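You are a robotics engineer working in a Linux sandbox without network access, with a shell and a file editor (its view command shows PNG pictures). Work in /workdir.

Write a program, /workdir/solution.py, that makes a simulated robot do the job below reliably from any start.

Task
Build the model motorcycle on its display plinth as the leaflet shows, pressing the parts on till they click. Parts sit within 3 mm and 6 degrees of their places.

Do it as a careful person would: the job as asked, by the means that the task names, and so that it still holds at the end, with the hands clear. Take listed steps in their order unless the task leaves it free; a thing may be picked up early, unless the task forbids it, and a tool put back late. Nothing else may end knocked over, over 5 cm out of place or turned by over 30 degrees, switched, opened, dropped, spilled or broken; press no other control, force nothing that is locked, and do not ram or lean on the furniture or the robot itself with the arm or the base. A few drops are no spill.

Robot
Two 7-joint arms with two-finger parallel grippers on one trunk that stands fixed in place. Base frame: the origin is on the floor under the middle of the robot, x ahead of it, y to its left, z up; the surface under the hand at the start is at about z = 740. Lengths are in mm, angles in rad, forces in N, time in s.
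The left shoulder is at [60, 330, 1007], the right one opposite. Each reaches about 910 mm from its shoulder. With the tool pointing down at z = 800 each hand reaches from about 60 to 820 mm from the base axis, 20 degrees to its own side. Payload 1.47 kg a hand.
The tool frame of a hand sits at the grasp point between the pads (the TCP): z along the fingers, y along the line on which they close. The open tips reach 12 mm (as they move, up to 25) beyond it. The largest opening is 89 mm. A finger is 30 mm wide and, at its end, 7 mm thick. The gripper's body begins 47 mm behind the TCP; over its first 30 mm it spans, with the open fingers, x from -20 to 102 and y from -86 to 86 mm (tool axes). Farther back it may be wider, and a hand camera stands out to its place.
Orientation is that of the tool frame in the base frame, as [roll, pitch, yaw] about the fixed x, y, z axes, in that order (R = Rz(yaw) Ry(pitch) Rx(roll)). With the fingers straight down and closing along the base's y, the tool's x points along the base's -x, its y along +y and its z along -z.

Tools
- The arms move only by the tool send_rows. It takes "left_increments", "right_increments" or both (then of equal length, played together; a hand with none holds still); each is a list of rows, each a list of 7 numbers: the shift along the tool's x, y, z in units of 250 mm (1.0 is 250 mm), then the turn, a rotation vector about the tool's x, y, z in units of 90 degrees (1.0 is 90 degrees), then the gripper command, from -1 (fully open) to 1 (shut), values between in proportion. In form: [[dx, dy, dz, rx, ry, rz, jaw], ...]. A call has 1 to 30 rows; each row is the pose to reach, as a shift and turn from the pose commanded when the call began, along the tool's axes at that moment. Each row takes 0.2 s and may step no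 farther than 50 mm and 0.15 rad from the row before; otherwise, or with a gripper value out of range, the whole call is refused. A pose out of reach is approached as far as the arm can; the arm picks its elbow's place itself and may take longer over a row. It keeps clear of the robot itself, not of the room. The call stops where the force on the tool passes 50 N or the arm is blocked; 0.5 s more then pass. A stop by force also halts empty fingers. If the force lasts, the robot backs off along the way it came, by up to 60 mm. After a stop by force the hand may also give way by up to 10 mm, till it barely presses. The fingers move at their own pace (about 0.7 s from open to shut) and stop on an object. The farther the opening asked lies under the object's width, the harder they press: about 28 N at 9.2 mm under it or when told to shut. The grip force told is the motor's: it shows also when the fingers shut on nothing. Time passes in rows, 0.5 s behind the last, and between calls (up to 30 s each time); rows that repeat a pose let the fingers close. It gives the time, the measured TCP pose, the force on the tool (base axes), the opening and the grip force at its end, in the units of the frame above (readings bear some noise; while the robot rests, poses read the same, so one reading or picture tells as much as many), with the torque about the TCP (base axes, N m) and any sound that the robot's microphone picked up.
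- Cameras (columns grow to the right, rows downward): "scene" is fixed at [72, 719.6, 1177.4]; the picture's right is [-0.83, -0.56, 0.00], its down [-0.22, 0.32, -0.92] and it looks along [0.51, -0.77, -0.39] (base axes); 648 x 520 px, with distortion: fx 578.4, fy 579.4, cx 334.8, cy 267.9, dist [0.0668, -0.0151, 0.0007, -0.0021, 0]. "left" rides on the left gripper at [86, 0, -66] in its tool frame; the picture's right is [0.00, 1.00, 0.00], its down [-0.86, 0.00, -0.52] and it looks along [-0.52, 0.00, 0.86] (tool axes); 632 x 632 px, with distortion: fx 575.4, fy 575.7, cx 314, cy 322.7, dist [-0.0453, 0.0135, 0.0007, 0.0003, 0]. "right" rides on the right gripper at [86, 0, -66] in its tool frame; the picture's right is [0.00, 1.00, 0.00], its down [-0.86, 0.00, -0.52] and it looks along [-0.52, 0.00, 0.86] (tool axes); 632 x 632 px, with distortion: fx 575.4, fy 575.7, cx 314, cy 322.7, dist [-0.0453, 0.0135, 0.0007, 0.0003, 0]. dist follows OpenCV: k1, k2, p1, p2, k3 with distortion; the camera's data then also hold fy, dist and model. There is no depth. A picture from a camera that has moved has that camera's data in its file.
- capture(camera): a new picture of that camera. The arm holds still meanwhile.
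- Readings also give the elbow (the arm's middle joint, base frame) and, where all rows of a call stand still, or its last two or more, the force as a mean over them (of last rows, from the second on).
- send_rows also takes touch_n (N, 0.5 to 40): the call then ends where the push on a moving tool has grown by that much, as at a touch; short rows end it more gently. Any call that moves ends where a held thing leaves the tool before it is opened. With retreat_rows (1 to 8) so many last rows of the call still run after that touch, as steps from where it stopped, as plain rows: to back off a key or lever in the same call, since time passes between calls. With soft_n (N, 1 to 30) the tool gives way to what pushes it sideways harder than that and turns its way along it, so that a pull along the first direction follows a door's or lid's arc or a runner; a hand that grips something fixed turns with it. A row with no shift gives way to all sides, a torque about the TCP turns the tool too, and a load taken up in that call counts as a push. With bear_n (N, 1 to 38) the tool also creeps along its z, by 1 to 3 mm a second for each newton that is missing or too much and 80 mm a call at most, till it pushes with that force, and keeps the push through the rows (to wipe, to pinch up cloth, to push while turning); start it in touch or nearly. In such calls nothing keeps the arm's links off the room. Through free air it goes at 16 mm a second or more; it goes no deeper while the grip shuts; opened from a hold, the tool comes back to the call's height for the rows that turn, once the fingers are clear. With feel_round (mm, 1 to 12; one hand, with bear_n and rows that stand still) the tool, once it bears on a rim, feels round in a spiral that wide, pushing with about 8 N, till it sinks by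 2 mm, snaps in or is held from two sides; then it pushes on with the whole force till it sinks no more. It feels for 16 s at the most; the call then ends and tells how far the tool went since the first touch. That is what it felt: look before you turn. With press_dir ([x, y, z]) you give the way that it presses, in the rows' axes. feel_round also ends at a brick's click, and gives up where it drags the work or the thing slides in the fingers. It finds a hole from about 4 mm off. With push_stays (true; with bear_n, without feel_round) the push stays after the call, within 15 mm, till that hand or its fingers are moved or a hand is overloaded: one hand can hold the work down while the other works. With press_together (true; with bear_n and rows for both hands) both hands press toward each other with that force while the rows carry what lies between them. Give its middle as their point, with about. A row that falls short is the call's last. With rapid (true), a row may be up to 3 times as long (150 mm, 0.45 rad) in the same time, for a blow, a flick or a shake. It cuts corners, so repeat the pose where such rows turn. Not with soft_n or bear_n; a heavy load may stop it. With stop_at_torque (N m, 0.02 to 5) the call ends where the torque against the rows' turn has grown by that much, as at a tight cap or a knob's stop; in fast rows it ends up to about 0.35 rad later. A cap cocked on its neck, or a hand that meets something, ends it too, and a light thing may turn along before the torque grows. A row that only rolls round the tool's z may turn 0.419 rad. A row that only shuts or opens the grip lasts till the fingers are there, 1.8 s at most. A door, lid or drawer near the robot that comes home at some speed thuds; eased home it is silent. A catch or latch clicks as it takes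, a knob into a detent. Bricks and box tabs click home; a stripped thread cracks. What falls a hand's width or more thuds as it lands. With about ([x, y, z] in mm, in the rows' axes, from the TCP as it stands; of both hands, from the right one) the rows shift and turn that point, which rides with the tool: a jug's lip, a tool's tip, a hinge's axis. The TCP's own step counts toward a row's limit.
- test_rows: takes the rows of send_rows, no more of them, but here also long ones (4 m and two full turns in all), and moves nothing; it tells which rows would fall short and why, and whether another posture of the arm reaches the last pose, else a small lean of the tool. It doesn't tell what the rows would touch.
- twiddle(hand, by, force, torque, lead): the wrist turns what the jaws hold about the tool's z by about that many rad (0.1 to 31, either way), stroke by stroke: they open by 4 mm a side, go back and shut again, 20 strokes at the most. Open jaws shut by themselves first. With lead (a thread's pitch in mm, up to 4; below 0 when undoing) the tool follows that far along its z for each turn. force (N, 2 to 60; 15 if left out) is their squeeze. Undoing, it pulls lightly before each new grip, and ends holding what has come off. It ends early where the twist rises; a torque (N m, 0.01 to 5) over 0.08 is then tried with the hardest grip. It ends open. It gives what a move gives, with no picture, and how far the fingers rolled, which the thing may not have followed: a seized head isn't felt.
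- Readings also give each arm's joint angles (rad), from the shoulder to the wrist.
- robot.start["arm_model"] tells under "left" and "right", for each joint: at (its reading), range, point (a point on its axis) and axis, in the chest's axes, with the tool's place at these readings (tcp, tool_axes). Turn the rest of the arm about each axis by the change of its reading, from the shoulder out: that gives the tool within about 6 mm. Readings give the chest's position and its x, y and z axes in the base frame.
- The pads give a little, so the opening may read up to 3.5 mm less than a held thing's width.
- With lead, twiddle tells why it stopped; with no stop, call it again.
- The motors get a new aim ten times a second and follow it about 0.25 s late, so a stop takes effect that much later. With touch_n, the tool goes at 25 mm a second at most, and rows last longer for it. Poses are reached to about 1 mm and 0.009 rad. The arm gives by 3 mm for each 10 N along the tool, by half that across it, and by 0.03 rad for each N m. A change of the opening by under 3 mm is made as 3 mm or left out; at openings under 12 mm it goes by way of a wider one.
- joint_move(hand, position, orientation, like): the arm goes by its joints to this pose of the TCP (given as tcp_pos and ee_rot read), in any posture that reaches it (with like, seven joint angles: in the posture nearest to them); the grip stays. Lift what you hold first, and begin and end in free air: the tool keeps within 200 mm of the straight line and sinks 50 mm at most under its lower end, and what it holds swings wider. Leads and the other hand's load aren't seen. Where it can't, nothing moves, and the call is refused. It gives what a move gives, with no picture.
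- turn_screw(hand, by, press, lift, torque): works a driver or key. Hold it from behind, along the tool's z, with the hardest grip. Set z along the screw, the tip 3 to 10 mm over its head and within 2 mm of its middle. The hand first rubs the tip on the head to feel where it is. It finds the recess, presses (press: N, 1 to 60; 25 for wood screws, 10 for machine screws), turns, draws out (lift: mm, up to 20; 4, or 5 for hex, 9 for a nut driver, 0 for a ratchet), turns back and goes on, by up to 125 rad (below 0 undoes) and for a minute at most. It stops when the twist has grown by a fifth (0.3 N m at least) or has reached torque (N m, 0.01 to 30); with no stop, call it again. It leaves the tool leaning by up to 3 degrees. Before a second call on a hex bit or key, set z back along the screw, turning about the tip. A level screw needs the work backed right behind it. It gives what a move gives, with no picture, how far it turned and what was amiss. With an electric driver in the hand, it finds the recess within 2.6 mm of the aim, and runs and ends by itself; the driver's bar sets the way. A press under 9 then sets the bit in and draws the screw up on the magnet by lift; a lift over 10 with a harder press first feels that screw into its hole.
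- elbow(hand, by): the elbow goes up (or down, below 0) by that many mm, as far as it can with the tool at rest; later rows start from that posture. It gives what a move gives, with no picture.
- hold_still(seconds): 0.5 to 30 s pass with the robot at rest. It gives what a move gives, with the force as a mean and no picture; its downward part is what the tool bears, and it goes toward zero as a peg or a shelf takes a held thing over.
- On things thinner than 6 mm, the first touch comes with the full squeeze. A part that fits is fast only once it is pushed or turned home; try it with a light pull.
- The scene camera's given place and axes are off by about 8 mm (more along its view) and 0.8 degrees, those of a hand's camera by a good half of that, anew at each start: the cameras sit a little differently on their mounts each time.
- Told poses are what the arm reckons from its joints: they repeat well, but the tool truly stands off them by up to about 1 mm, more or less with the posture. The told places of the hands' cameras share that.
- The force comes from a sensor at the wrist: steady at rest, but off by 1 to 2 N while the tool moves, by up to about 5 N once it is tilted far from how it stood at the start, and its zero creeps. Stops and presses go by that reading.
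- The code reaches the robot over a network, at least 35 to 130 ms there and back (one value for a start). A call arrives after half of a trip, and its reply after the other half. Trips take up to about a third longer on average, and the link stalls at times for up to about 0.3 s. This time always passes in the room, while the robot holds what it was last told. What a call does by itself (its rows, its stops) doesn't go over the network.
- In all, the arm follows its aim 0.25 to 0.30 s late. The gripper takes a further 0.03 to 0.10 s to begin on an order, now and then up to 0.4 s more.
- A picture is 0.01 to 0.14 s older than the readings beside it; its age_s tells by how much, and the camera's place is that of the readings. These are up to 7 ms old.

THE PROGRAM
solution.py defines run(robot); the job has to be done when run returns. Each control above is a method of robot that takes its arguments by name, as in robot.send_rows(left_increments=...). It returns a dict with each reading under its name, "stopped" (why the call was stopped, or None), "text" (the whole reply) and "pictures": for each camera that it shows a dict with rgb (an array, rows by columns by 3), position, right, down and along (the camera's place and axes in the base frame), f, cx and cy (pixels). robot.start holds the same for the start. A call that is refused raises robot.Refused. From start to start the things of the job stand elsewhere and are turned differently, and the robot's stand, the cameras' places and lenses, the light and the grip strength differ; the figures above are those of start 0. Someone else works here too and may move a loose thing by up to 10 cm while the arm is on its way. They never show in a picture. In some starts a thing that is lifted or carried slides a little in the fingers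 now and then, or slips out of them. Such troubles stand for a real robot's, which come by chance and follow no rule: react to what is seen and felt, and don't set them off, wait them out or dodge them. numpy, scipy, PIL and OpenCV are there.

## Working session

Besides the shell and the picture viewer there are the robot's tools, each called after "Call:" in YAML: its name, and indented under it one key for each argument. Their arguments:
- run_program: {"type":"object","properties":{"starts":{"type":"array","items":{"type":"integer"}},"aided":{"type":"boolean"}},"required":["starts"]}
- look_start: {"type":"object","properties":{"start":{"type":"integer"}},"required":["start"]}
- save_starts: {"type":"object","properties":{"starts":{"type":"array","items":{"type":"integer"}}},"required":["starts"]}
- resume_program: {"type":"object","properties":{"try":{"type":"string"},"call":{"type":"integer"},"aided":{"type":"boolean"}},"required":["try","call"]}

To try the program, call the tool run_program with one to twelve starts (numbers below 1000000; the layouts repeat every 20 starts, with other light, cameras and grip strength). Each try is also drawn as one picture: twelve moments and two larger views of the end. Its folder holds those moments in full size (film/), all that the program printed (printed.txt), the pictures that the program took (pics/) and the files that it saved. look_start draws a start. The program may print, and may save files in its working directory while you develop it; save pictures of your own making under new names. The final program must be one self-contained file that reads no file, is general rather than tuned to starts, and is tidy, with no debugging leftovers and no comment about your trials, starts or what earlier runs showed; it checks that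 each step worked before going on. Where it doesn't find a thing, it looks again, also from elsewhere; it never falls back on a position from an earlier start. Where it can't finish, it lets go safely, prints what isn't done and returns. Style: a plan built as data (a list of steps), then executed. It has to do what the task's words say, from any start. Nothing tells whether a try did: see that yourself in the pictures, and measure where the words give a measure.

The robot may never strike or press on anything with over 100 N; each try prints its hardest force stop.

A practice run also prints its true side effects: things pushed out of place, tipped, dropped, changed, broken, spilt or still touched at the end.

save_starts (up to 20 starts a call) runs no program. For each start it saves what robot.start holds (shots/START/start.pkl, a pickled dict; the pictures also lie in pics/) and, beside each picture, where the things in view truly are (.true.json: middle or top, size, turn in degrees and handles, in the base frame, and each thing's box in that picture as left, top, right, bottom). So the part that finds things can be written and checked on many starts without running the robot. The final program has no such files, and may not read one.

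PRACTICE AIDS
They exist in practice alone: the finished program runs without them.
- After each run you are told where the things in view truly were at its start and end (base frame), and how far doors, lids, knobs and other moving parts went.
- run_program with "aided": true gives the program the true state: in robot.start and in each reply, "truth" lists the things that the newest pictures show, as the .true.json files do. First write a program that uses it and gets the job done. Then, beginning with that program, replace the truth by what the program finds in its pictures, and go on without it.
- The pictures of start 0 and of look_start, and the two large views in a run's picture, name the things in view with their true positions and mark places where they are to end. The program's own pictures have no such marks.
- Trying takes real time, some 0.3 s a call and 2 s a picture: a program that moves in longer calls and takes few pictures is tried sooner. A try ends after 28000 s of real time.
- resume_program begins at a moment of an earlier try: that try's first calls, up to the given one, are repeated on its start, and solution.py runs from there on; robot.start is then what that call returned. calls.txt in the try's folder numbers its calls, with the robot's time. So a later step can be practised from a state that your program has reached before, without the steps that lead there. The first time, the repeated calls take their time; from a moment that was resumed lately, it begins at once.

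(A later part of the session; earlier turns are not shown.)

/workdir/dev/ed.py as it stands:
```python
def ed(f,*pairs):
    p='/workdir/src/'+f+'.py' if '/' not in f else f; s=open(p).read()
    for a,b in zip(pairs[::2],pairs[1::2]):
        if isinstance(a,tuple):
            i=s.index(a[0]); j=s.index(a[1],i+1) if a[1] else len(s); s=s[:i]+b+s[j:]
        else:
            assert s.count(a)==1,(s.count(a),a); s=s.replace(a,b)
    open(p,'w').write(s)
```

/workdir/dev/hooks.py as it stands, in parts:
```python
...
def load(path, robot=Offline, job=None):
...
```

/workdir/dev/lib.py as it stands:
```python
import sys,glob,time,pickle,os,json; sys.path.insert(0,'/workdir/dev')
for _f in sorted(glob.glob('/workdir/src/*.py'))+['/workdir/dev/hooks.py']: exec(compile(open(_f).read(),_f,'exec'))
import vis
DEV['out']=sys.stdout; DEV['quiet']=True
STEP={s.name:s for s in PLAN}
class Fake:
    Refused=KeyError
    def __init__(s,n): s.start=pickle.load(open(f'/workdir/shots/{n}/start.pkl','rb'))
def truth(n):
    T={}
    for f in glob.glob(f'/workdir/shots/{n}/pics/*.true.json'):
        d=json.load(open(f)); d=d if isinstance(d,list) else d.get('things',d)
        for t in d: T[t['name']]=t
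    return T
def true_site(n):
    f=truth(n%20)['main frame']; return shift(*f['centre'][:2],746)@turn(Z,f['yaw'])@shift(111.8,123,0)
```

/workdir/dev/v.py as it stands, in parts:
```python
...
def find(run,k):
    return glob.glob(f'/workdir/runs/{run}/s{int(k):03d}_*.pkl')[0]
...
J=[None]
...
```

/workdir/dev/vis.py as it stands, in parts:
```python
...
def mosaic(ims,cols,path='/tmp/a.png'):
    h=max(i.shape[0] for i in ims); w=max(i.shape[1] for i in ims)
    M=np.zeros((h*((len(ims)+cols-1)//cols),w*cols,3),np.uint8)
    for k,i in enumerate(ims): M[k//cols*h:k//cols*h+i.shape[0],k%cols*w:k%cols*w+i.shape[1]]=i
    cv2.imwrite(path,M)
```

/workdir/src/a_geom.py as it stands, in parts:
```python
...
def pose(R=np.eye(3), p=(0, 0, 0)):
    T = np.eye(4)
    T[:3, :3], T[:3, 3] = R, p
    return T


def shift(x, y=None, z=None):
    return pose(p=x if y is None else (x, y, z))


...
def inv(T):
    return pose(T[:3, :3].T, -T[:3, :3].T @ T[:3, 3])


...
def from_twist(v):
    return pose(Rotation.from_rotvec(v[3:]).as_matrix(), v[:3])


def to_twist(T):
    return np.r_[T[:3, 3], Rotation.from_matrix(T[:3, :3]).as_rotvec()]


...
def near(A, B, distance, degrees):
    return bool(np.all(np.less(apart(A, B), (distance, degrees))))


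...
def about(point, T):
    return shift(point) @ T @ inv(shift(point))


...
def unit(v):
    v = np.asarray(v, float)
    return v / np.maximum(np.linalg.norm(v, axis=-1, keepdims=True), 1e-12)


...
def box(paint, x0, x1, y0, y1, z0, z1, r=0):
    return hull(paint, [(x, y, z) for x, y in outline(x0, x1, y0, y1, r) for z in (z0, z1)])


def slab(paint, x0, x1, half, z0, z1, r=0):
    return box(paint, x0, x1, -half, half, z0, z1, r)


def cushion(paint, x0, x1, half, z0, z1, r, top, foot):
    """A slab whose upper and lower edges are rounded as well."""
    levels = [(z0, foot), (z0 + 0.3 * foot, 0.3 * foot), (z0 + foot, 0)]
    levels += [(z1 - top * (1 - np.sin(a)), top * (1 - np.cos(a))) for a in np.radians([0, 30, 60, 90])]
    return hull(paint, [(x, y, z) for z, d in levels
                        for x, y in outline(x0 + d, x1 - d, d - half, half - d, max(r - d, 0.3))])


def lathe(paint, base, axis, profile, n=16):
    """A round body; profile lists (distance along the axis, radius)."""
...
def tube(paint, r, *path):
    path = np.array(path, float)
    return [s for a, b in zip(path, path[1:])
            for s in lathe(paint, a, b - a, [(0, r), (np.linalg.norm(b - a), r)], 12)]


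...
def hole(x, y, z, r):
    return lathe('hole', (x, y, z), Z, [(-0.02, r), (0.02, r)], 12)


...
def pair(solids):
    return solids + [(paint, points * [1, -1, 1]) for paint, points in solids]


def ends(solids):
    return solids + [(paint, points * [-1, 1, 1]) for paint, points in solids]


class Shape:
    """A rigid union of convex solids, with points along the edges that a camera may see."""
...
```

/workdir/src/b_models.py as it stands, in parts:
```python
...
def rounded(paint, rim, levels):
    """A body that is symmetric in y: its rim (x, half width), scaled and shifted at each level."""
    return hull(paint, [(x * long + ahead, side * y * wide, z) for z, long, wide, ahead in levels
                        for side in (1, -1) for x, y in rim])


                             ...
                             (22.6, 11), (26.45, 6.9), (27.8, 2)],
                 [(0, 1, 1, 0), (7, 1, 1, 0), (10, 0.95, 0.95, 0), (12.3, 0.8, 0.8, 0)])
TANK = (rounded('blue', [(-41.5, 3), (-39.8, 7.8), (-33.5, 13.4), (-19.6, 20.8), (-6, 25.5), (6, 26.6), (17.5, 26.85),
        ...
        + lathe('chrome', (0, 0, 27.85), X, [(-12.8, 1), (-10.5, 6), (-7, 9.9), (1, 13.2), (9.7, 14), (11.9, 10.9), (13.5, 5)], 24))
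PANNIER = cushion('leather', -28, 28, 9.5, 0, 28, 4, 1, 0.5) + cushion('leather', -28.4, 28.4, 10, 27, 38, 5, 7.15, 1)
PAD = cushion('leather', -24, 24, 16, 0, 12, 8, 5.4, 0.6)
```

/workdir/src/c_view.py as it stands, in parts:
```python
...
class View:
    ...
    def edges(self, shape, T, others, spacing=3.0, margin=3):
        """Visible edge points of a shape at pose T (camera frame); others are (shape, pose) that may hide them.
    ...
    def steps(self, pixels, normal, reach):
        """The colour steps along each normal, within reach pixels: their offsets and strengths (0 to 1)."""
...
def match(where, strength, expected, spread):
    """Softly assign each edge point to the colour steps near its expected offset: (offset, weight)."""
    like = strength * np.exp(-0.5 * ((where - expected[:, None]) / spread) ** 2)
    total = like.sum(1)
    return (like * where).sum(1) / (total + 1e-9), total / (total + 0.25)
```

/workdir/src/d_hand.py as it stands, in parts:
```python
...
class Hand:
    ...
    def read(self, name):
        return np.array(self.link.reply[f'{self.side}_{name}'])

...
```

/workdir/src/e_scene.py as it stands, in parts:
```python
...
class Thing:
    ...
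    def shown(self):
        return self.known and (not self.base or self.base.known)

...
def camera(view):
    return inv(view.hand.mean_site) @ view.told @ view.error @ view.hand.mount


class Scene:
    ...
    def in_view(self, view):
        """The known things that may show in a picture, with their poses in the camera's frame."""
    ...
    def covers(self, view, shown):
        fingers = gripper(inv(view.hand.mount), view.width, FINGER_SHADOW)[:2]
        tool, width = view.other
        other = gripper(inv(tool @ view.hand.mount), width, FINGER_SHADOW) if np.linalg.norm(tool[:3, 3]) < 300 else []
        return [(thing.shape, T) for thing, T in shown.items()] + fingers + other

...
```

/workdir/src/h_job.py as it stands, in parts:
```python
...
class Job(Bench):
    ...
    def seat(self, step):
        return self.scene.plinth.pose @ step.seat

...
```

View /tmp/a.png

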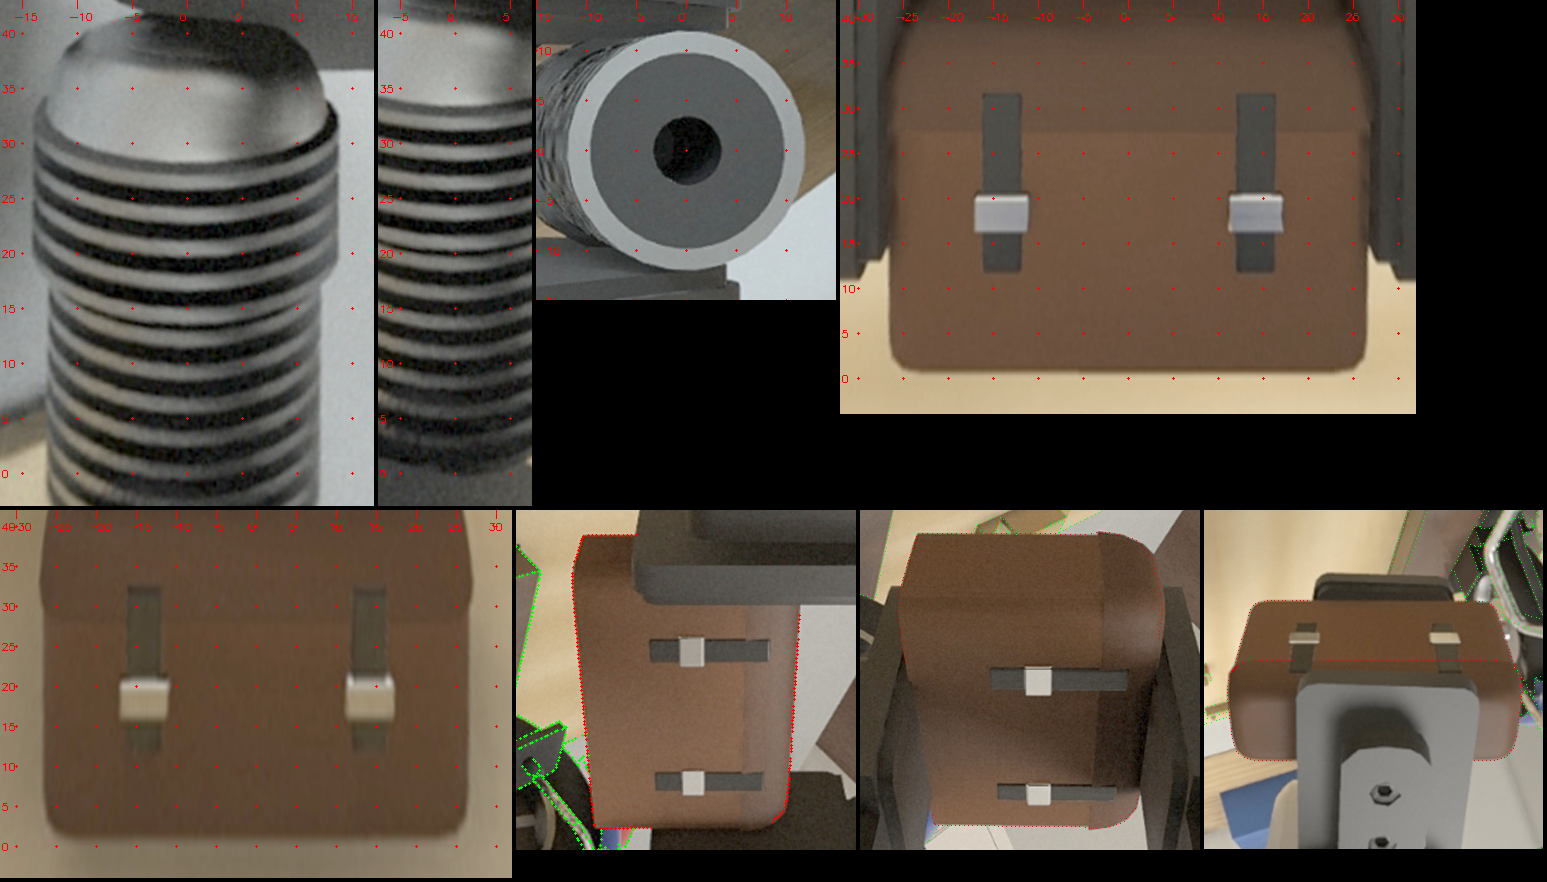

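```bash
cd /workdir/dev && cat > pfit.py <<'E'
"""parametric model fit over saved views; each view has its own pose with a prior"""
from v import *
def gather(pattern,runs=('018','019'),skip=()):
    return [f for r in runs for f in sorted(glob.glob(f'/workdir/runs/{r}*/s*_v_{pattern}.pkl')) if not any(k in f for k in skip)]
def samples(files,name=None,least=0.45):
    out=[]
    for f in files:
        J[0],vs=load(f,job=J[0]); job,v=J[0],vs[0]
        p=job.parts[name or next(n for n in job.parts if n.replace(' ','_') in f)]; shown=job.scene.in_view(v)
        if p not in shown or p.score<least: continue
        T=shown.pop(p); st=STEP[p.name]; d=np.array([1,1,1,.03,.03,.03]); T0=T
        if not p.hand and not p.base:
            for tw_ in p.twins:
                if near(p.pose@tw_,shift(*st.laid,0),1.5,2.5): T0=inv(camera(v))@shift(*st.laid,0)@inv(tw_); d=np.array([.3,.3,.3,.002,.002,.005])
        elif p.base: T0=inv(camera(v))@job.seat(st); d=np.array([.5,.5,.5,.01,.01,.015])
        elif p.hand is v.hand:
            for g in st.grips:
                if near(inv(p.pose),g.tool,3,4): T0=inv(v.hand.mount)@inv(g.tool); d=np.array([.6,.3,.6,.008,.008,.008])
        v.rgb=np.ascontiguousarray(v.rgb)
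        out.append(dict(f=f,v=v,T=T0.copy(),T0=T0,d=d,covers=job.scene.covers(v,shown)))
    return out
def pfit(make,P,S,sig=1.0,levels=((5,2),(4,1.4),(3,1),(3,.8),(3,.8),(3,.8))):
    keys=list(P); x=np.array([P[k] for k in keys],float); x0=x.copy(); n=len(x)
    verts=lambda x: np.vstack([c for _,c in make(**dict(zip(keys,x)))])
    for it,(reach,spread) in enumerate(levels):
        sh=Shape(make(**dict(zip(keys,x)))); V=sh.vertices; dV=np.stack([(verts(x+1e-4*e)-V)/1e-4 for e in np.eye(n)],-1) if n else np.zeros(V.shape+(0,))
        N=n+6*len(S); H=np.zeros((N,N)); g=np.zeros(N); H[:n,:n]=np.eye(n)/sig**2; g[:n]=-(x-x0)/sig**2
        for k,s in enumerate(S):
            pick,px,nm,slope=s['v'].edges(sh,s['T'],s['covers']+[(sh,s['T'])],3.5)
            where,st=s['v'].steps(px,nm,reach); off,w=match(where,st,np.zeros(len(px)),spread)
            s['score']=match(where,st,np.zeros(len(px)),1.2)[1].sum()/(len(px)+5)/0.8; s['px'],s['w']=px,w
            i,j,t=(b[pick] for b in sh.blend); pull=slope@s['T'][:3,:3]
            Jm=np.c_[np.einsum('pk,pkn->pn',pull,dV[i]*(1-t)[:,None,None]+dV[j]*t[:,None,None]),pull,np.cross(sh.points[pick]-sh.middle,pull)]
            ix=np.r_[:n,n+6*k:n+6*k+6]; W=Jm.T*w/(4*spread**2+1); H[np.ix_(ix,ix)]+=W@Jm; g[ix]+=W@off
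            M=shift(sh.middle); s['e']=e=to_twist(inv(s['T0']@M)@s['T']@M); H[ix[n:],ix[n:]]+=s['d']**-2.; g[ix[n:]]-=e*s['d']**-2.
        if it in (0,len(levels)-1): print('score',round(np.mean([s['score'] for s in S]),3),np.sort([s['score'] for s in S])[[0,len(S)//4,len(S)//2,-1]])
        if it==len(levels)-1: break
        d=np.linalg.solve(H,g); x+=d[:n]
        for k,s in enumerate(S): s['T']=s['T']@about(sh.middle,from_twist(d[n+6*k:n+6*k+6]))
    P={k:round(float(v),2) for k,v in zip(keys,x)}; print(P)
    for kind in ('laid','after','offered',''):
        E=np.array([s['e']*[1,1,1,57.3,57.3,57.3] for s in S if (kind in s['f'] if kind else not any(k in s['f'] for k in ('laid','after','offered')))])
        if len(E): print(' ',kind or 'held',len(E),E.mean(0),E.std(0))
    return P
def look(S,size=255,cols=6):
    ims=[]
    for s in S:
        uv=s['px']; c=(uv.min(0)+uv.max(0))/2; r=np.ptp(uv,axis=0).max()*.58; z=size/2/r; A=np.array([[z,0,size/2-c[0]*z],[0,z,size/2-c[1]*z]])
        im=cv2.warpAffine(((s['v'].rgb[...,::-1]/255.)**.6*255).astype(np.uint8),A,(size,size),flags=cv2.INTER_CUBIC)
        for u,w in zip(uv@A[:,:2].T+A[:,2],s['w']): cv2.circle(im,(int(round(u[0])),int(round(u[1]))),int(size>300),(0,255,0) if w>.4 else (0,0,255),-1)
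        cv2.putText(im,s['f'][15:].replace('_start','/')[:10],(2,12),0,0.4,(0,255,255)); ims.append(im)
    vis.mosaic(ims,cols)
E
cat > t.py <<'E'
from pfit import *
def disc(paint,z0,z1,r): return lathe(paint,(0,0,0),Z,[(z0,r),(z1,r)],24)
def make(z1,p1,z2,p2,t,r1,r2,c0,c1,h1,c2,h2,top,rc):
    s=disc('black',0,32,rc)+hole(0,0,0,3.4)
    for k in range(7): s+=disc('fins',z1+k*p1,z1+k*p1+t,r1)
    for k in range(5): s+=disc('fins',z2+k*p2,z2+k*p2+t,r2)
    return s+lathe('chrome',(0,0,0),Z,[(z2+4*p2+t,c0),(h1,c1),(h2,c2),(top,8)],24)
S=samples(gather('*cylinder*',skip=['019_start0/s010','019_start0/s029','019_start0/s060','019_start0/s043'])); print(len(S))
P=dict(z1=2.2,p1=2.7,z2=21,p2=2.65,t=1.0,r1=12.2,r2=13.8,c0=12.8,c1=12.2,h1=35.5,c2=10.5,h2=38,top=39,rc=9.7)
P=pfit(make,P,S); look(S[::4][:24])
E
python t.py
```

```text
103
score 0.729 [0.37 0.67 0.75 0.9 ]
score 0.762 [0.43 0.69 0.79 0.91]
{'z1': 2.34, 'p1': 2.66, 'z2': 21.09, 'p2': 2.62, 't': 0.99, 'r1': 12.21, 'r2': 13.88, 'c0': 12.51, 'c1': 12.12, 'h1': 35.88, 'c2': 10.82, 'h2': 37.93, 'top': 39.53, 'rc': 9.82}
  laid 18 [ 0.17 -0.07 -0.11 -0.   -0.01  0.  ] [0.1  0.11 0.04 0.02 0.01 0.01]
  after 18 [-0.03 -0.07  0.39 -0.13  0.31 -0.  ] [0.12 0.09 0.14 0.14 0.38 0.07]
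  offered 8 [-0.1  -0.13  0.01 -0.59 -0.14  0.02] [0.29 0.27 0.27 0.53 0.54 0.12]
  held 59 [-0.    0.02  0.1   0.06 -0.05  0.03] [0.32 0.14 0.4  0.19 0.51 0.12]
```

View /tmp/a.png

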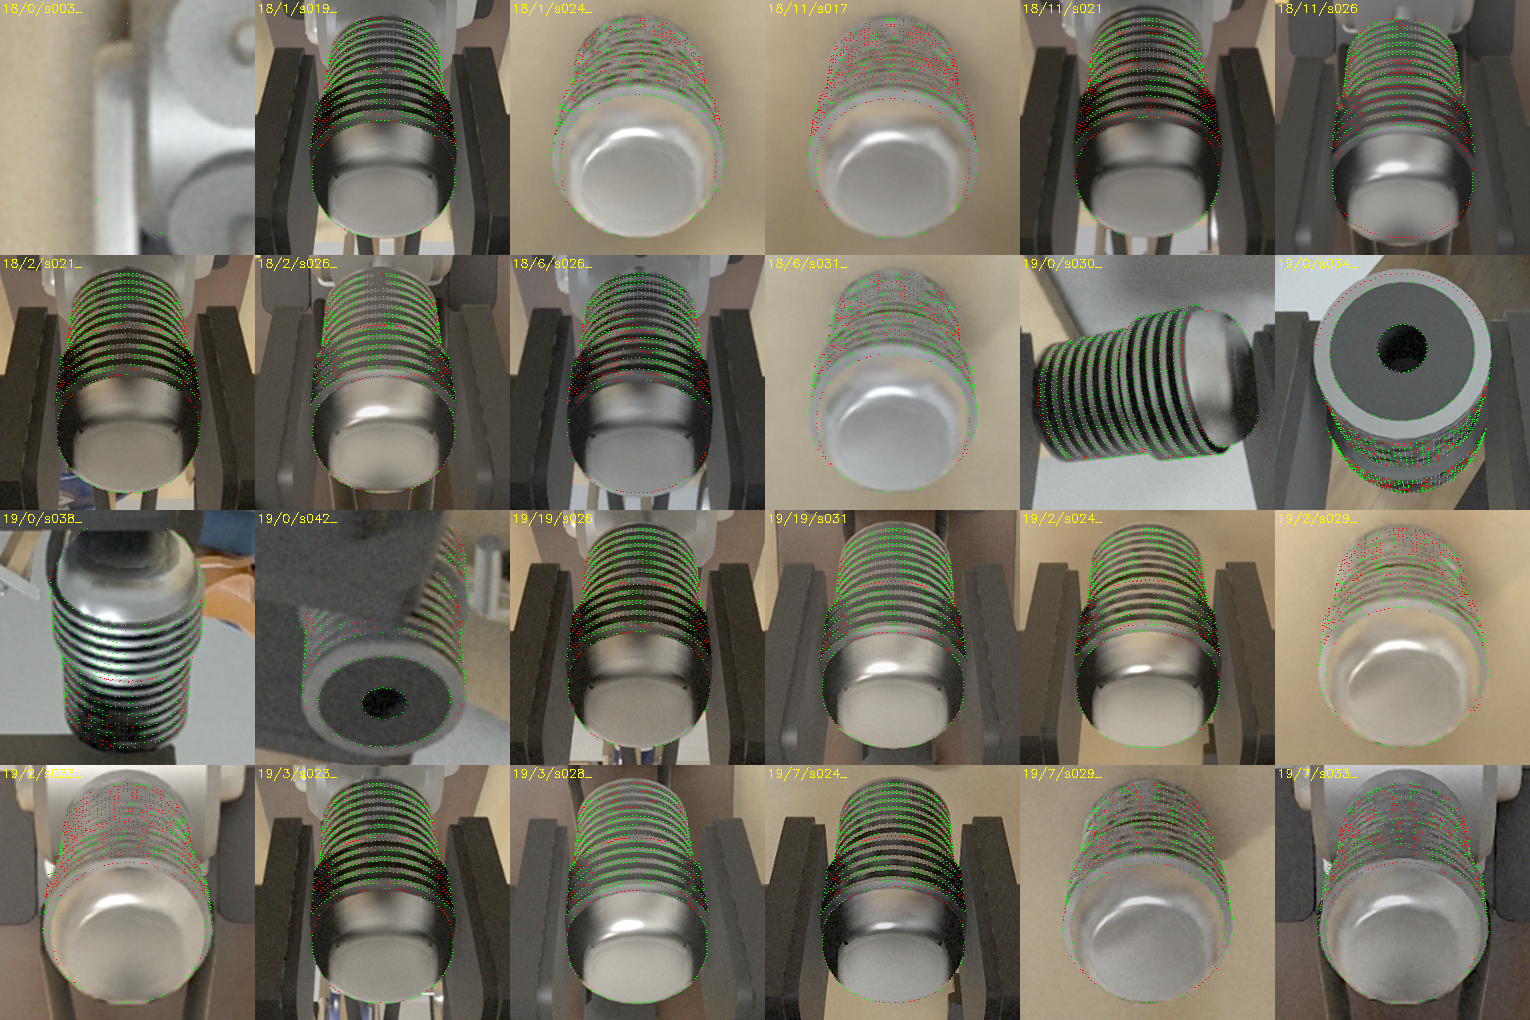

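```bash
cd /workdir/dev && python - <<'E'
from ed import ed
ed('b_models',("CYLINDER = ","EXHAUST ="),"""CYLINDER = (disc('black', 0, 32, 9.8) + hole(0, 0, 0, 3.4) + disc('alloy', 2.35, 3.35, 12.2) + disc('alloy', 31.6, 32.6, 13.9)
            + [s for k in range(1, 11) for s in disc('fins', 2.35 + 2.66 * k, 3.35 + 2.66 * k, 12.2 if k < 7 else 13.9)]
            + lathe('chrome', (0, 0, 0), Z, [(32.6, 12.5), (35.9, 12.1), (37.9, 10.8), (39.4, 8)], 24))
""")
ed('a_geom',"""def hole(x, y, z, r):""","""def disc(paint, z0, z1, r):
    return lathe(paint, (0, 0, 0), Z, [(z0, r), (z1, r)], 24)


def hole(x, y, z, r):""")
ed('c_view',"""        return pick, pixels, normal * outward, slope * outward
""","""        blurred = (np.abs(slope @ T[:3, 2]) < 1.4) | (np.abs(unit(points) @ T[:3, 2]) > 0.8)
        keep = ~(blurred & shape.crease[pick] & (shape.paint[pick] == 'fins'))
        return pick[keep], pixels[keep], (normal * outward)[keep], (slope * outward)[keep]
""")
E
cat > t.py <<'E'
from pfit import *
def make(a,b,h,r,A,B,H0,H1,R,top,x0,x1,z0,z1,sy,u0,u1,w0,w1,by):
    return (slab('leather', -a, a, b, 0, h, r) + cushion('leather', -A, A, B, H0, H1, R, top, 0.3)
      +ends(pair(box('strap',x0,x1,9,sy,z0,z1)+box('chrome',u0,u1,9,by,w0,w1))+hole(16,0,0,2.2)))
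S=samples(gather('*pannier*',('018','019_start7'))+gather('*left_pannier*',('019_start19',))+[find('019_start19',k) for k in (89,90,91,93,94,95,96,97,98)]); print(len(S))
P=dict(a=28,b=9.5,h=28,r=4,A=28.4,B=10,H0=27,H1=38,R=5,top=7.15,x0=11.9,x1=16.1,z0=12.5,z1=32,sy=10.3,u0=11.1,u1=16.9,w0=17.5,w1=21.5,by=10.8)
P=pfit(make,P,S); L=[S[0],S[1],S[8],S[-4],S[-3],S[-1]]
for n in ('tank','lamp','exhaust'):
    S=samples(gather(n+'*',skip=['018_start11/s07'] if n=='lamp' else []),n); print(n,len(S)); pfit(lambda:STEP[n].solids,{},S); L+=[S[k] for k in (0,1,2,-4,-2,-1)]
look(L)
E
python t.py
```

```text
40
score 0.614 [0.26 0.58 0.65 0.91]
score 0.79 [0.7  0.77 0.8  0.93]
{'a': 28.11, 'b': 9.51, 'h': 27.97, 'r': 4.39, 'A': 28.42, 'B': 10.22, 'H0': 27.97, 'H1': 38.25, 'R': 4.99, 'top': 8.05, 'x0': 11.81, 'x1': 16.15, 'z0': 12.11, 'z1': 32.19, 'sy': 9.9, 'u0': 11.1, 'u1': 16.86, 'w0': 17.22, 'w1': 21.25, 'by': 10.37}
  laid 8 [ 0.21 -0.12  0.02  0.    0.    0.01] [0.26 0.26 0.1  0.02 0.   0.02]
  after 7 [-0.18  0.11  0.03  0.14  0.04  0.23] [0.21 0.15 0.14 0.3  0.06 0.32]
  offered 4 [ 0.14  0.06  0.   -0.42  0.06  0.02] [0.18 0.18 0.15 0.32 0.09 0.28]
  held 21 [ 0.07 -0.14  0.19 -0.03  0.03  0.02] [0.23 0.32 0.36 0.16 0.16 0.22]
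tank 32
score 0.623 [0.42 0.51 0.62 0.81]
score 0.681 [0.46 0.6  0.64 0.88]
{}
  laid 7 [-0.02 -0.13 -0.01 -0.01 -0.03 -0.03] [0.09 0.06 0.06 0.03 0.01 0.07]
  after 7 [-0.56  0.05  0.03  0.36 -0.57  0.25] [0.14 0.07 0.24 0.11 0.13 0.14]
  held 18 [-0.18  0.06 -0.03  0.03  0.18  0.13] [0.29 0.12 0.35 0.14 0.16 0.12]
lamp 32
score 0.577 [0.19 0.45 0.66 0.83]
score 0.714 [0.31 0.62 0.78 0.86]
{}
  laid 7 [-0.24  0.01 -0.05  0.    0.01 -0.01] [0.08 0.26 0.06 0.   0.01 0.01]
  after 6 [ 0.1   0.07  0.44  0.05  0.23 -0.14] [0.19 0.19 0.08 0.09 0.12 0.2 ]
  held 19 [-0.21  0.01 -0.05 -0.06  0.05  0.02] [0.39 0.11 0.45 0.17 0.05 0.12]
exhaust 41
score 0.536 [0.27 0.47 0.55 0.79]
score 0.686 [0.38 0.64 0.7  0.8 ]
{}
  laid 9 [ 0.28 -0.34  0.04 -0.05  0.03  0.05] [0.13 0.12 0.06 0.04 0.02 0.25]
  after 9 [ 0.16 -0.43  0.27 -0.01  0.19  0.13] [0.05 0.08 0.1  0.14 0.09 0.23]
  held 23 [-0.12  0.19  0.22  0.11  0.49  0.06] [0.17 0.24 0.29 0.32 0.32 0.35]
```

View /tmp/a.png

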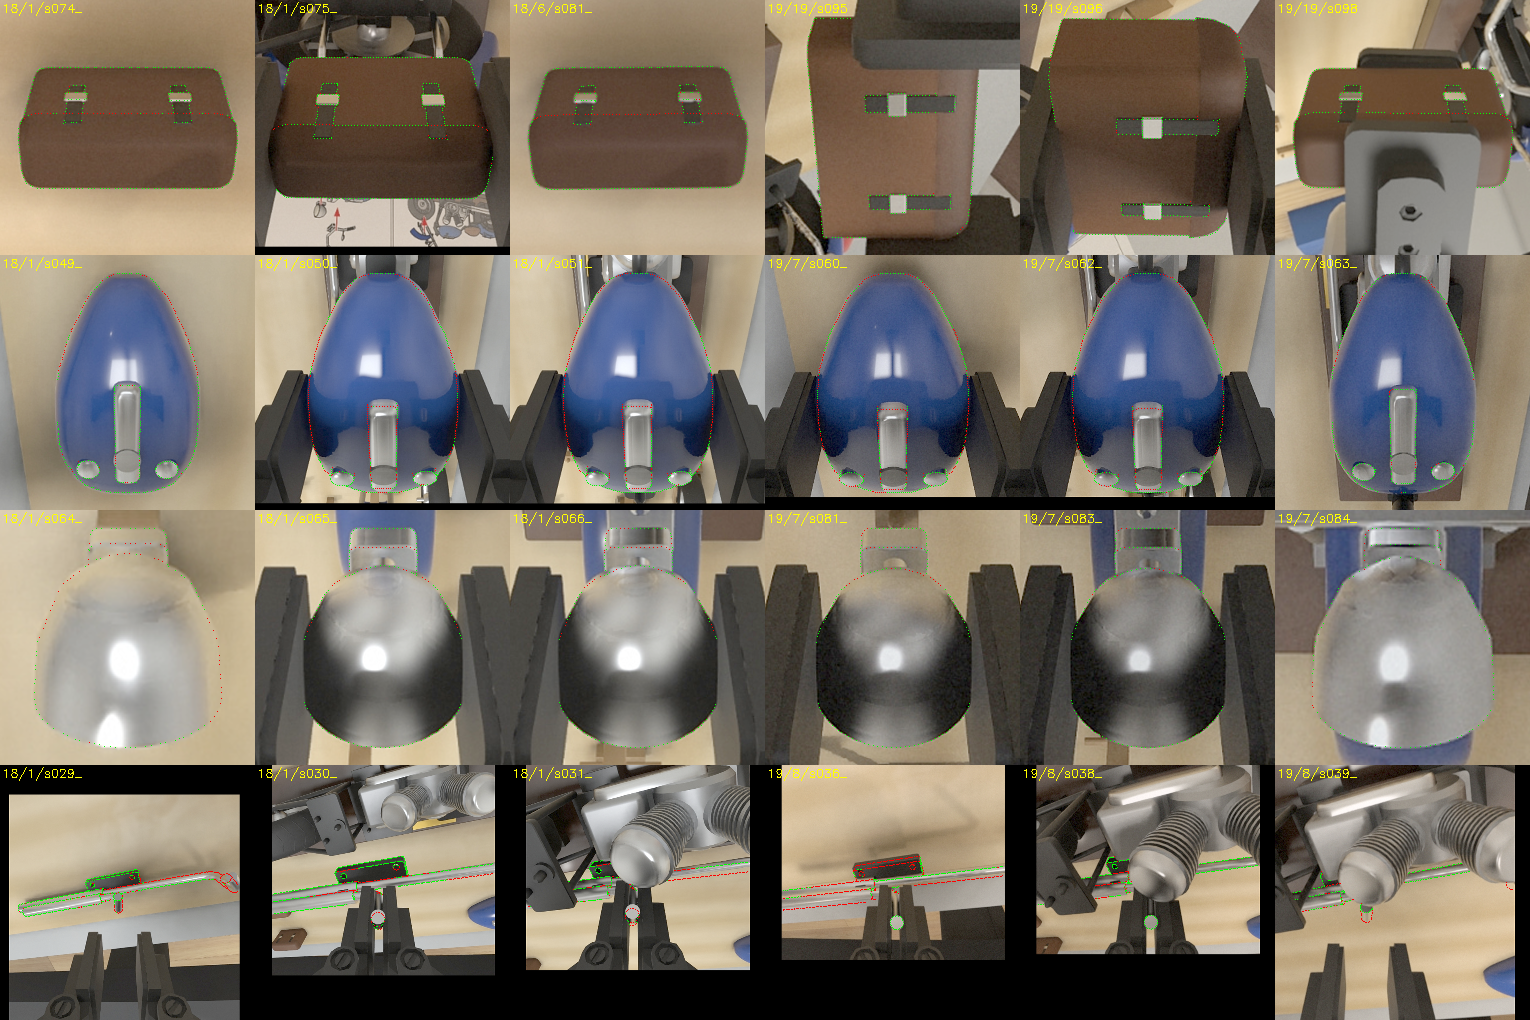

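```bash
cd /workdir/dev && python - <<'E'
from ed import ed
ed('b_models',("PANNIER = ","PAD ="),"""PANNIER = (slab('leather', -28.1, 28.1, 9.5, 0, 28, 4.4) + cushion('leather', -28.4, 28.4, 10.2, 27.9, 38.2, 5, 8, 0.3)
           + ends(hole(16, 0, 0, 2.2) + pair(box('strap', 11.8, 16.15, 9, 9.9, 12.1, 32.2) + box('chrome', 11.1, 16.9, 9, 10.4, 17.2, 21.25))))
""", "8, 5.4, 0.6)","8, 5.4, 0.6) + ends(hole(11, 0, 0, 2.2))")
ed('/workdir/dev/pfit.py',"""    for f in files:
        J[0],vs=load(f,job=J[0]); job,v=J[0],vs[0]
""","""    def each():
        for f in files:
            J[0],vs=load(f,job=J[0])
            for v in vs: yield f,J[0],v
    for f,job,v in each():
""","        v.rgb=np","        if len(v.edges(p.shape,T0,[])[0])<40: continue\n        v.rgb=np","T=T0.copy()","T=(T if p.hand and keep else T0).copy()","least=0.45","least=0.45,keep=False","('laid','after','offered','')","('cal','laid','after','offered','')","('laid','after','offered')))","('cal','laid','after','offered')))")
E
cat > t.py <<'E'
from pfit import *
CAL=[f'/workdir/runs/019_start{k}/s001_cal.pkl' for k in (3,7,19)]
def flat(names,vals): return dict(zip(names.split(),vals))
def tank(**p):
    rim=[(-41.5+p['a'], p['w0']), (-39.8+p['a'], p['w1']), (-33.5, p['w2']), (-26,p['w2b']),(-17, p['w3']), (-6, p['w4']), (6, p['w5']), (17.5, p['w6']),(27, p['w7']), (35.9, p['w8']), (40.6+p['b'], 11.2), (41.5+p['c'], 3)]
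    lev=[(0,p['l0'],p['s0'],0),(7,1,1,0),(13.6,p['l2']/10,p['s2']/10,p['a2']),(20.5,p['l3']/10,p['s3']/10,p['a3']),(24,p['l4']/10,p['s4']/10,p['a4']),(25.5,.3,.25,9)]
    lev[0]=(0,p['l0']/20,p['s0']/20,0)
    return rounded('blue',rim,lev)+cushion('chrome',p['x0'],p['x1'],p['h'],21,p['top'],1.5,1.5,0.3)+pair(lathe('chrome',(p['cx'],p['cy'],18),Z,[(0,p['cr']),(p['ch']-1,p['cr']),(p['ch'],p['cr']-1.5)]))
S=samples(gather('tank*')+CAL,'tank')
P=pfit(tank,dict(a=0,b=0,c=0,w0=3,w1=7.8,w2=13.4,w2b=17.8,w3=22,w4=25.5,w5=26.6,w6=26.85,w7=25,w8=20.1,l0=20.2,s0=20.4,l2=9.2,s2=9.7,a2=1.7,l3=7.7,s3=8.5,a3=3.8,l4=6.1,s4=6.1,a4=7.25,x0=-13.5,x1=25.35,h=4.2,top=27,cx=20,cy=14,cr=4,ch=8.7),S,levels=((8,3),(5,2),(4,1.4),(3,1),(3,.8),(3,.8),(3,.8)))
L=[S[k] for k in (0,1,31)]
def ex(**p):
    g=lambda k:(p[k+'x'],p[k+'y'],p[k+'z']); y=p['y']
    return (box('black', p['x0'], p['x1'], p['y0'], p['y1'], 0, p['t'], 1.5) + hole(p['hx']-38, p['hy'], p['t'], 2.1) + hole(p['hx'], p['hy'], p['t'], 2.1)
           + tube('chrome', p['R'], (p['e1'], y, p['z1']), (p['m1'], y, p['z1'])) + tube('chrome', p['R'], (p['e2'], y, p['z2']), (p['m2'], y, p['z2']))
           + tube('chrome', p['r'], (-9, y, p['z1']), g('a'),g('b'),g('c'),g('d'))
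           + tube('chrome', p['r'], (-9, y, p['z2']), g('A'),g('B'),g('C'),g('D')))
P=dict(x0=-23.8,x1=25.8,y0=-4.9,y1=12.2,t=6.3,hx=20,hy=8.1,R=4.4,r=2.9,y=0,e1=-98.2,e2=-86.15,m1=-8,m2=-8,z1=11,z2=21.3)
for k,v in zip('abcdABCD',[(81.7, 0, 12.7), (88, 0, 16.75), (92.8, 1, 45.1), (82.8, 17.2, 61.25),(1.7, 0, 20.8), (8.15, 0, 24.8), (11.6, 1, 47.95), (17.9, 17.9, 61.95)]): P.update(flat(f'{k}x {k}y {k}z',v))
S=samples(gather('exhaust*')+CAL+[find('019_start3',k) for k in (49,50)],'exhaust',keep=True,least=0)
for s in S:
    if s['f'].endswith('exhaust.pkl'): s['d']=np.array([1,1,1,.03,.03,.03])
P=pfit(ex,P,S,sig=1.5,levels=((12,5),(8,3),(5,2),(5,2),(4,1.4),(3,1),(3,.8),(3,.8),(3,.8)))
L+=[S[k] for k in (0,1,37)]
look(L,500,3)
E
python t.py
```

```text
score 0.661 [0.42 0.5  0.71 0.85]
score 0.768 [0.6  0.72 0.75 0.88]
{'a': 0.56, 'b': -0.65, 'c': -0.55, 'w0': 4.98, 'w1': 8.44, 'w2': 13.62, 'w2b': 17.67, 'w3': 21.89, 'w4': 26.0, 'w5': 26.91, 'w6': 27.01, 'w7': 24.46, 'w8': 19.9, 'l0': 20.63, 's0': 20.2, 'l2': 9.37, 's2': 9.72, 'a2': 2.17, 'l3': 7.82, 's3': 8.37, 'a3': 3.94, 'l4': 6.05, 's4': 6.44, 'a4': 7.03, 'x0': -13.98, 'x1': 26.99, 'h': 4.11, 'top': 26.16, 'cx': 19.87, 'cy': 13.98, 'cr': 3.92, 'ch': 9.66}
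  cal 13 [ 0.03  0.02 -0.04 -0.    0.    0.04] [0.09 0.09 0.09 0.01 0.01 0.05]
  laid 7 [ 0.12 -0.14 -0.12  0.01  0.01 -0.06] [0.06 0.08 0.03 0.01 0.01 0.1 ]
  after 7 [-0.49  0.06  0.21  0.36 -0.33  0.24] [0.17 0.08 0.21 0.31 0.05 0.26]
  held 18 [-0.19  0.09  0.06  0.04  0.03  0.07] [0.43 0.16 0.45 0.17 0.2  0.19]Traceback (most recent call last):
  File "/workdir/dev/t.py", line 23, in <module>
    P=pfit(ex,P,S,sig=1.5,levels=((12,5),(8,3),(5,2),(5,2),(4,1.4),(3,1),(3,.8),(3,.8),(3,.8)))
  File "/workdir/dev/pfit.py", line 34, in pfit
    where,st=s['v'].steps(px,nm,reach); off,w=match(where,st,np.zeros(len(px)),spread)
             ~~~~~~~~~~~~^^^^^^^^^^^^^
  File "/workdir/src/c_view.py", line 57, in steps
    colour = sum(cv2.remap(self.smooth, (line + k * normal[:, None, ::-1] * [1, -1]).astype(np.float32), None,
             ~~~^^^^^^^^^^^^^^^^^^^^^^^^^^^^^^^^^^^^^^^^^^^^^^^^^^^^^^^^^^^^^^^^^^^^^^^^^^^^^^^^^^^^^^^^^^^^^^
                           cv2.INTER_LINEAR, borderMode=cv2.BORDER_REPLICATE) for k in (-1.5, 0, 1.5)) / 3
                           ^^^^^^^^^^^^^^^^^^^^^^^^^^^^^^^^^^^^^^^^^^^^^^^^^^^^^^^^^^^^^^^^^^^^^^^^^^^
  File "/workdir/src/c_view.py", line 57, in <genexpr>
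    colour = sum(cv2.remap(self.smooth, (line + k * normal[:, None, ::-1] * [1, -1]).astype(np.float32), None,
                 ~~~~~~~~~^^^^^^^^^^^^^^^^^^^^^^^^^^^^^^^^^^^^^^^^^^^^^^^^^^^^^^^^^^^^^^^^^^^^^^^^^^^^^^^^^^^^
                           cv2.INTER_LINEAR, borderMode=cv2.BORDER_REPLICATE) for k in (-1.5, 0, 1.5)) / 3
                           ^^^^^^^^^^^^^^^^^^^^^^^^^^^^^^^^^^^^^^^^^^^^^^^^^^
cv2.error: OpenCV(4.12.0) /io/opencv/modules/imgproc/src/imgwarp.cpp:1703: error: (-215:Assertion failed) !_map1.empty() in function 'remap'
```

View /tmp/a.png

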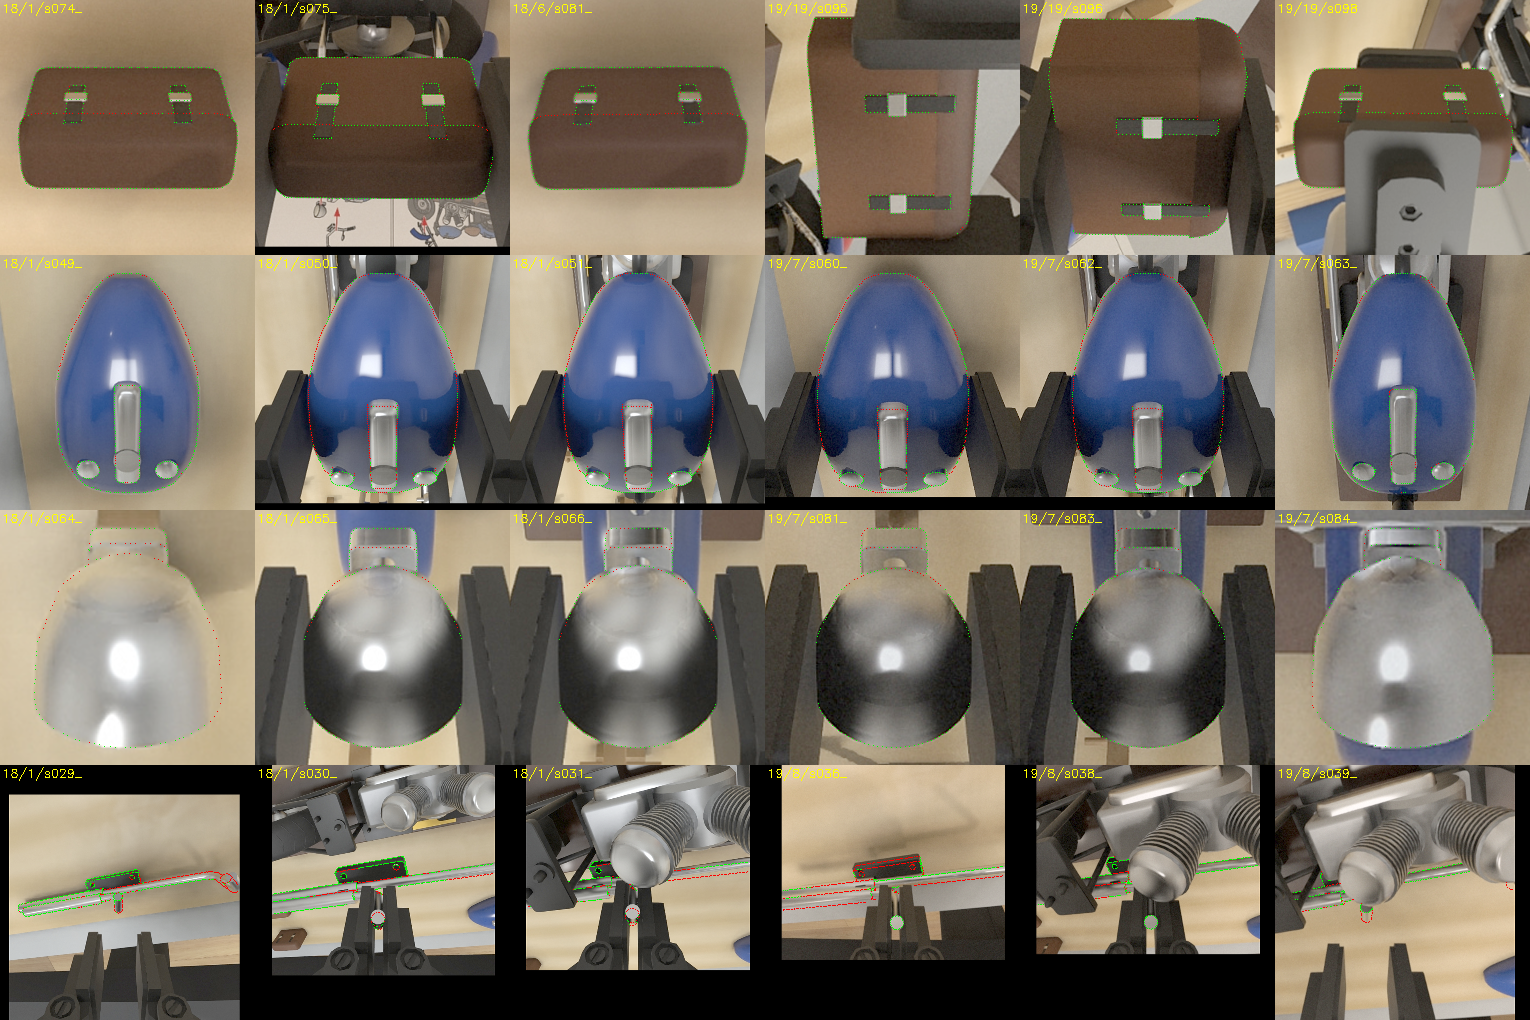

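```bash
cd /workdir/dev && python - <<'E'
from ed import ed
ed('b_models',("TANK = ","FORK ="),"""TANK = (rounded('blue', [(-40.9, 5), (-39.2, 8.4), (-33.5, 13.6), (-26, 17.7), (-17, 21.9), (-6, 26), (6, 26.9), (17.5, 27),
                         (27, 24.5), (35.9, 19.9), (40, 11.2), (41, 3)],
                [(0, 1.03, 1.01, 0), (7, 1, 1, 0), (13.6, 0.937, 0.972, 2.2), (20.5, 0.782, 0.837, 3.9), (24, 0.605, 0.644, 7),
                 (25.5, 0.3, 0.25, 9)])
        + cushion('chrome', -14, 27, 4.1, 21, 26.2, 1.5, 1.5, 0.3) + hole(-22.5, 0, 0, 2.2) + hole(23.5, 0, 0, 2.2)
        + pair(lathe('chrome', (19.9, 14, 18), Z, [(0, 3.9), (8.7, 3.9), (9.7, 2.4)])))
""","(12.3, 0.8, 0.8, 0)])","(12.3, 0.8, 0.8, 0)]) + hole(2, 0, 0, 2.2) + hole(20, 0, 0, 2.2)")
ed('/workdir/dev/pfit.py',"v.edges(p.shape,T0,[])","v.edges(p.shape,T0,job.scene.covers(v,shown))")
s=open('t.py').read(); s=s[:s.index('def tank')]+'L=[]\n'+s[s.index('def ex'):]; s=s.replace('(0,1,37)','(0,1,37,-1,-6,-9)'); open('t.py','w').write(s)
E
python t.py
```

```text
score 0.69 [0.37 0.6  0.72 0.86]
score 0.766 [0.64 0.72 0.77 0.88]
{'x0': -23.61, 'x1': 25.97, 'y0': -4.05, 'y1': 11.79, 't': 6.51, 'hx': 20.19, 'hy': 7.71, 'R': 4.65, 'r': 2.74, 'y': -0.4, 'e1': -97.34, 'e2': -85.75, 'm1': -7.68, 'm2': -7.82, 'z1': 11.89, 'z2': 21.38, 'ax': 80.02, 'ay': -0.29, 'az': 12.49, 'bx': 88.72, 'by': 0.19, 'bz': 17.61, 'cx': 93.81, 'cy': 2.74, 'cz': 45.94, 'dx': 82.91, 'dy': 16.9, 'dz': 60.15, 'Ax': 2.11, 'Ay': 0.18, 'Az': 20.81, 'Bx': 8.13, 'By': -0.2, 'Bz': 24.65, 'Cx': 12.24, 'Cy': 2.32, 'Cz': 50.2, 'Dx': 18.17, 'Dy': 17.79, 'Dz': 62.42}
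  cal 15 [-0.03 -0.06 -0.04  0.   -0.   -0.08] [0.06 0.16 0.06 0.02 0.02 0.14]
  laid 9 [ 0.13 -0.1  -0.07 -0.02 -0.01 -0.11] [0.13 0.27 0.1  0.02 0.02 0.03]
  after 9 [-0.02 -0.11  0.08  0.34  0.2   0.26] [0.08 0.09 0.13 0.26 0.13 0.47]
  held 29 [-0.1   0.78  0.19  0.25  0.52  0.2 ] [0.16 0.59 0.46 0.39 0.4  0.49]
```

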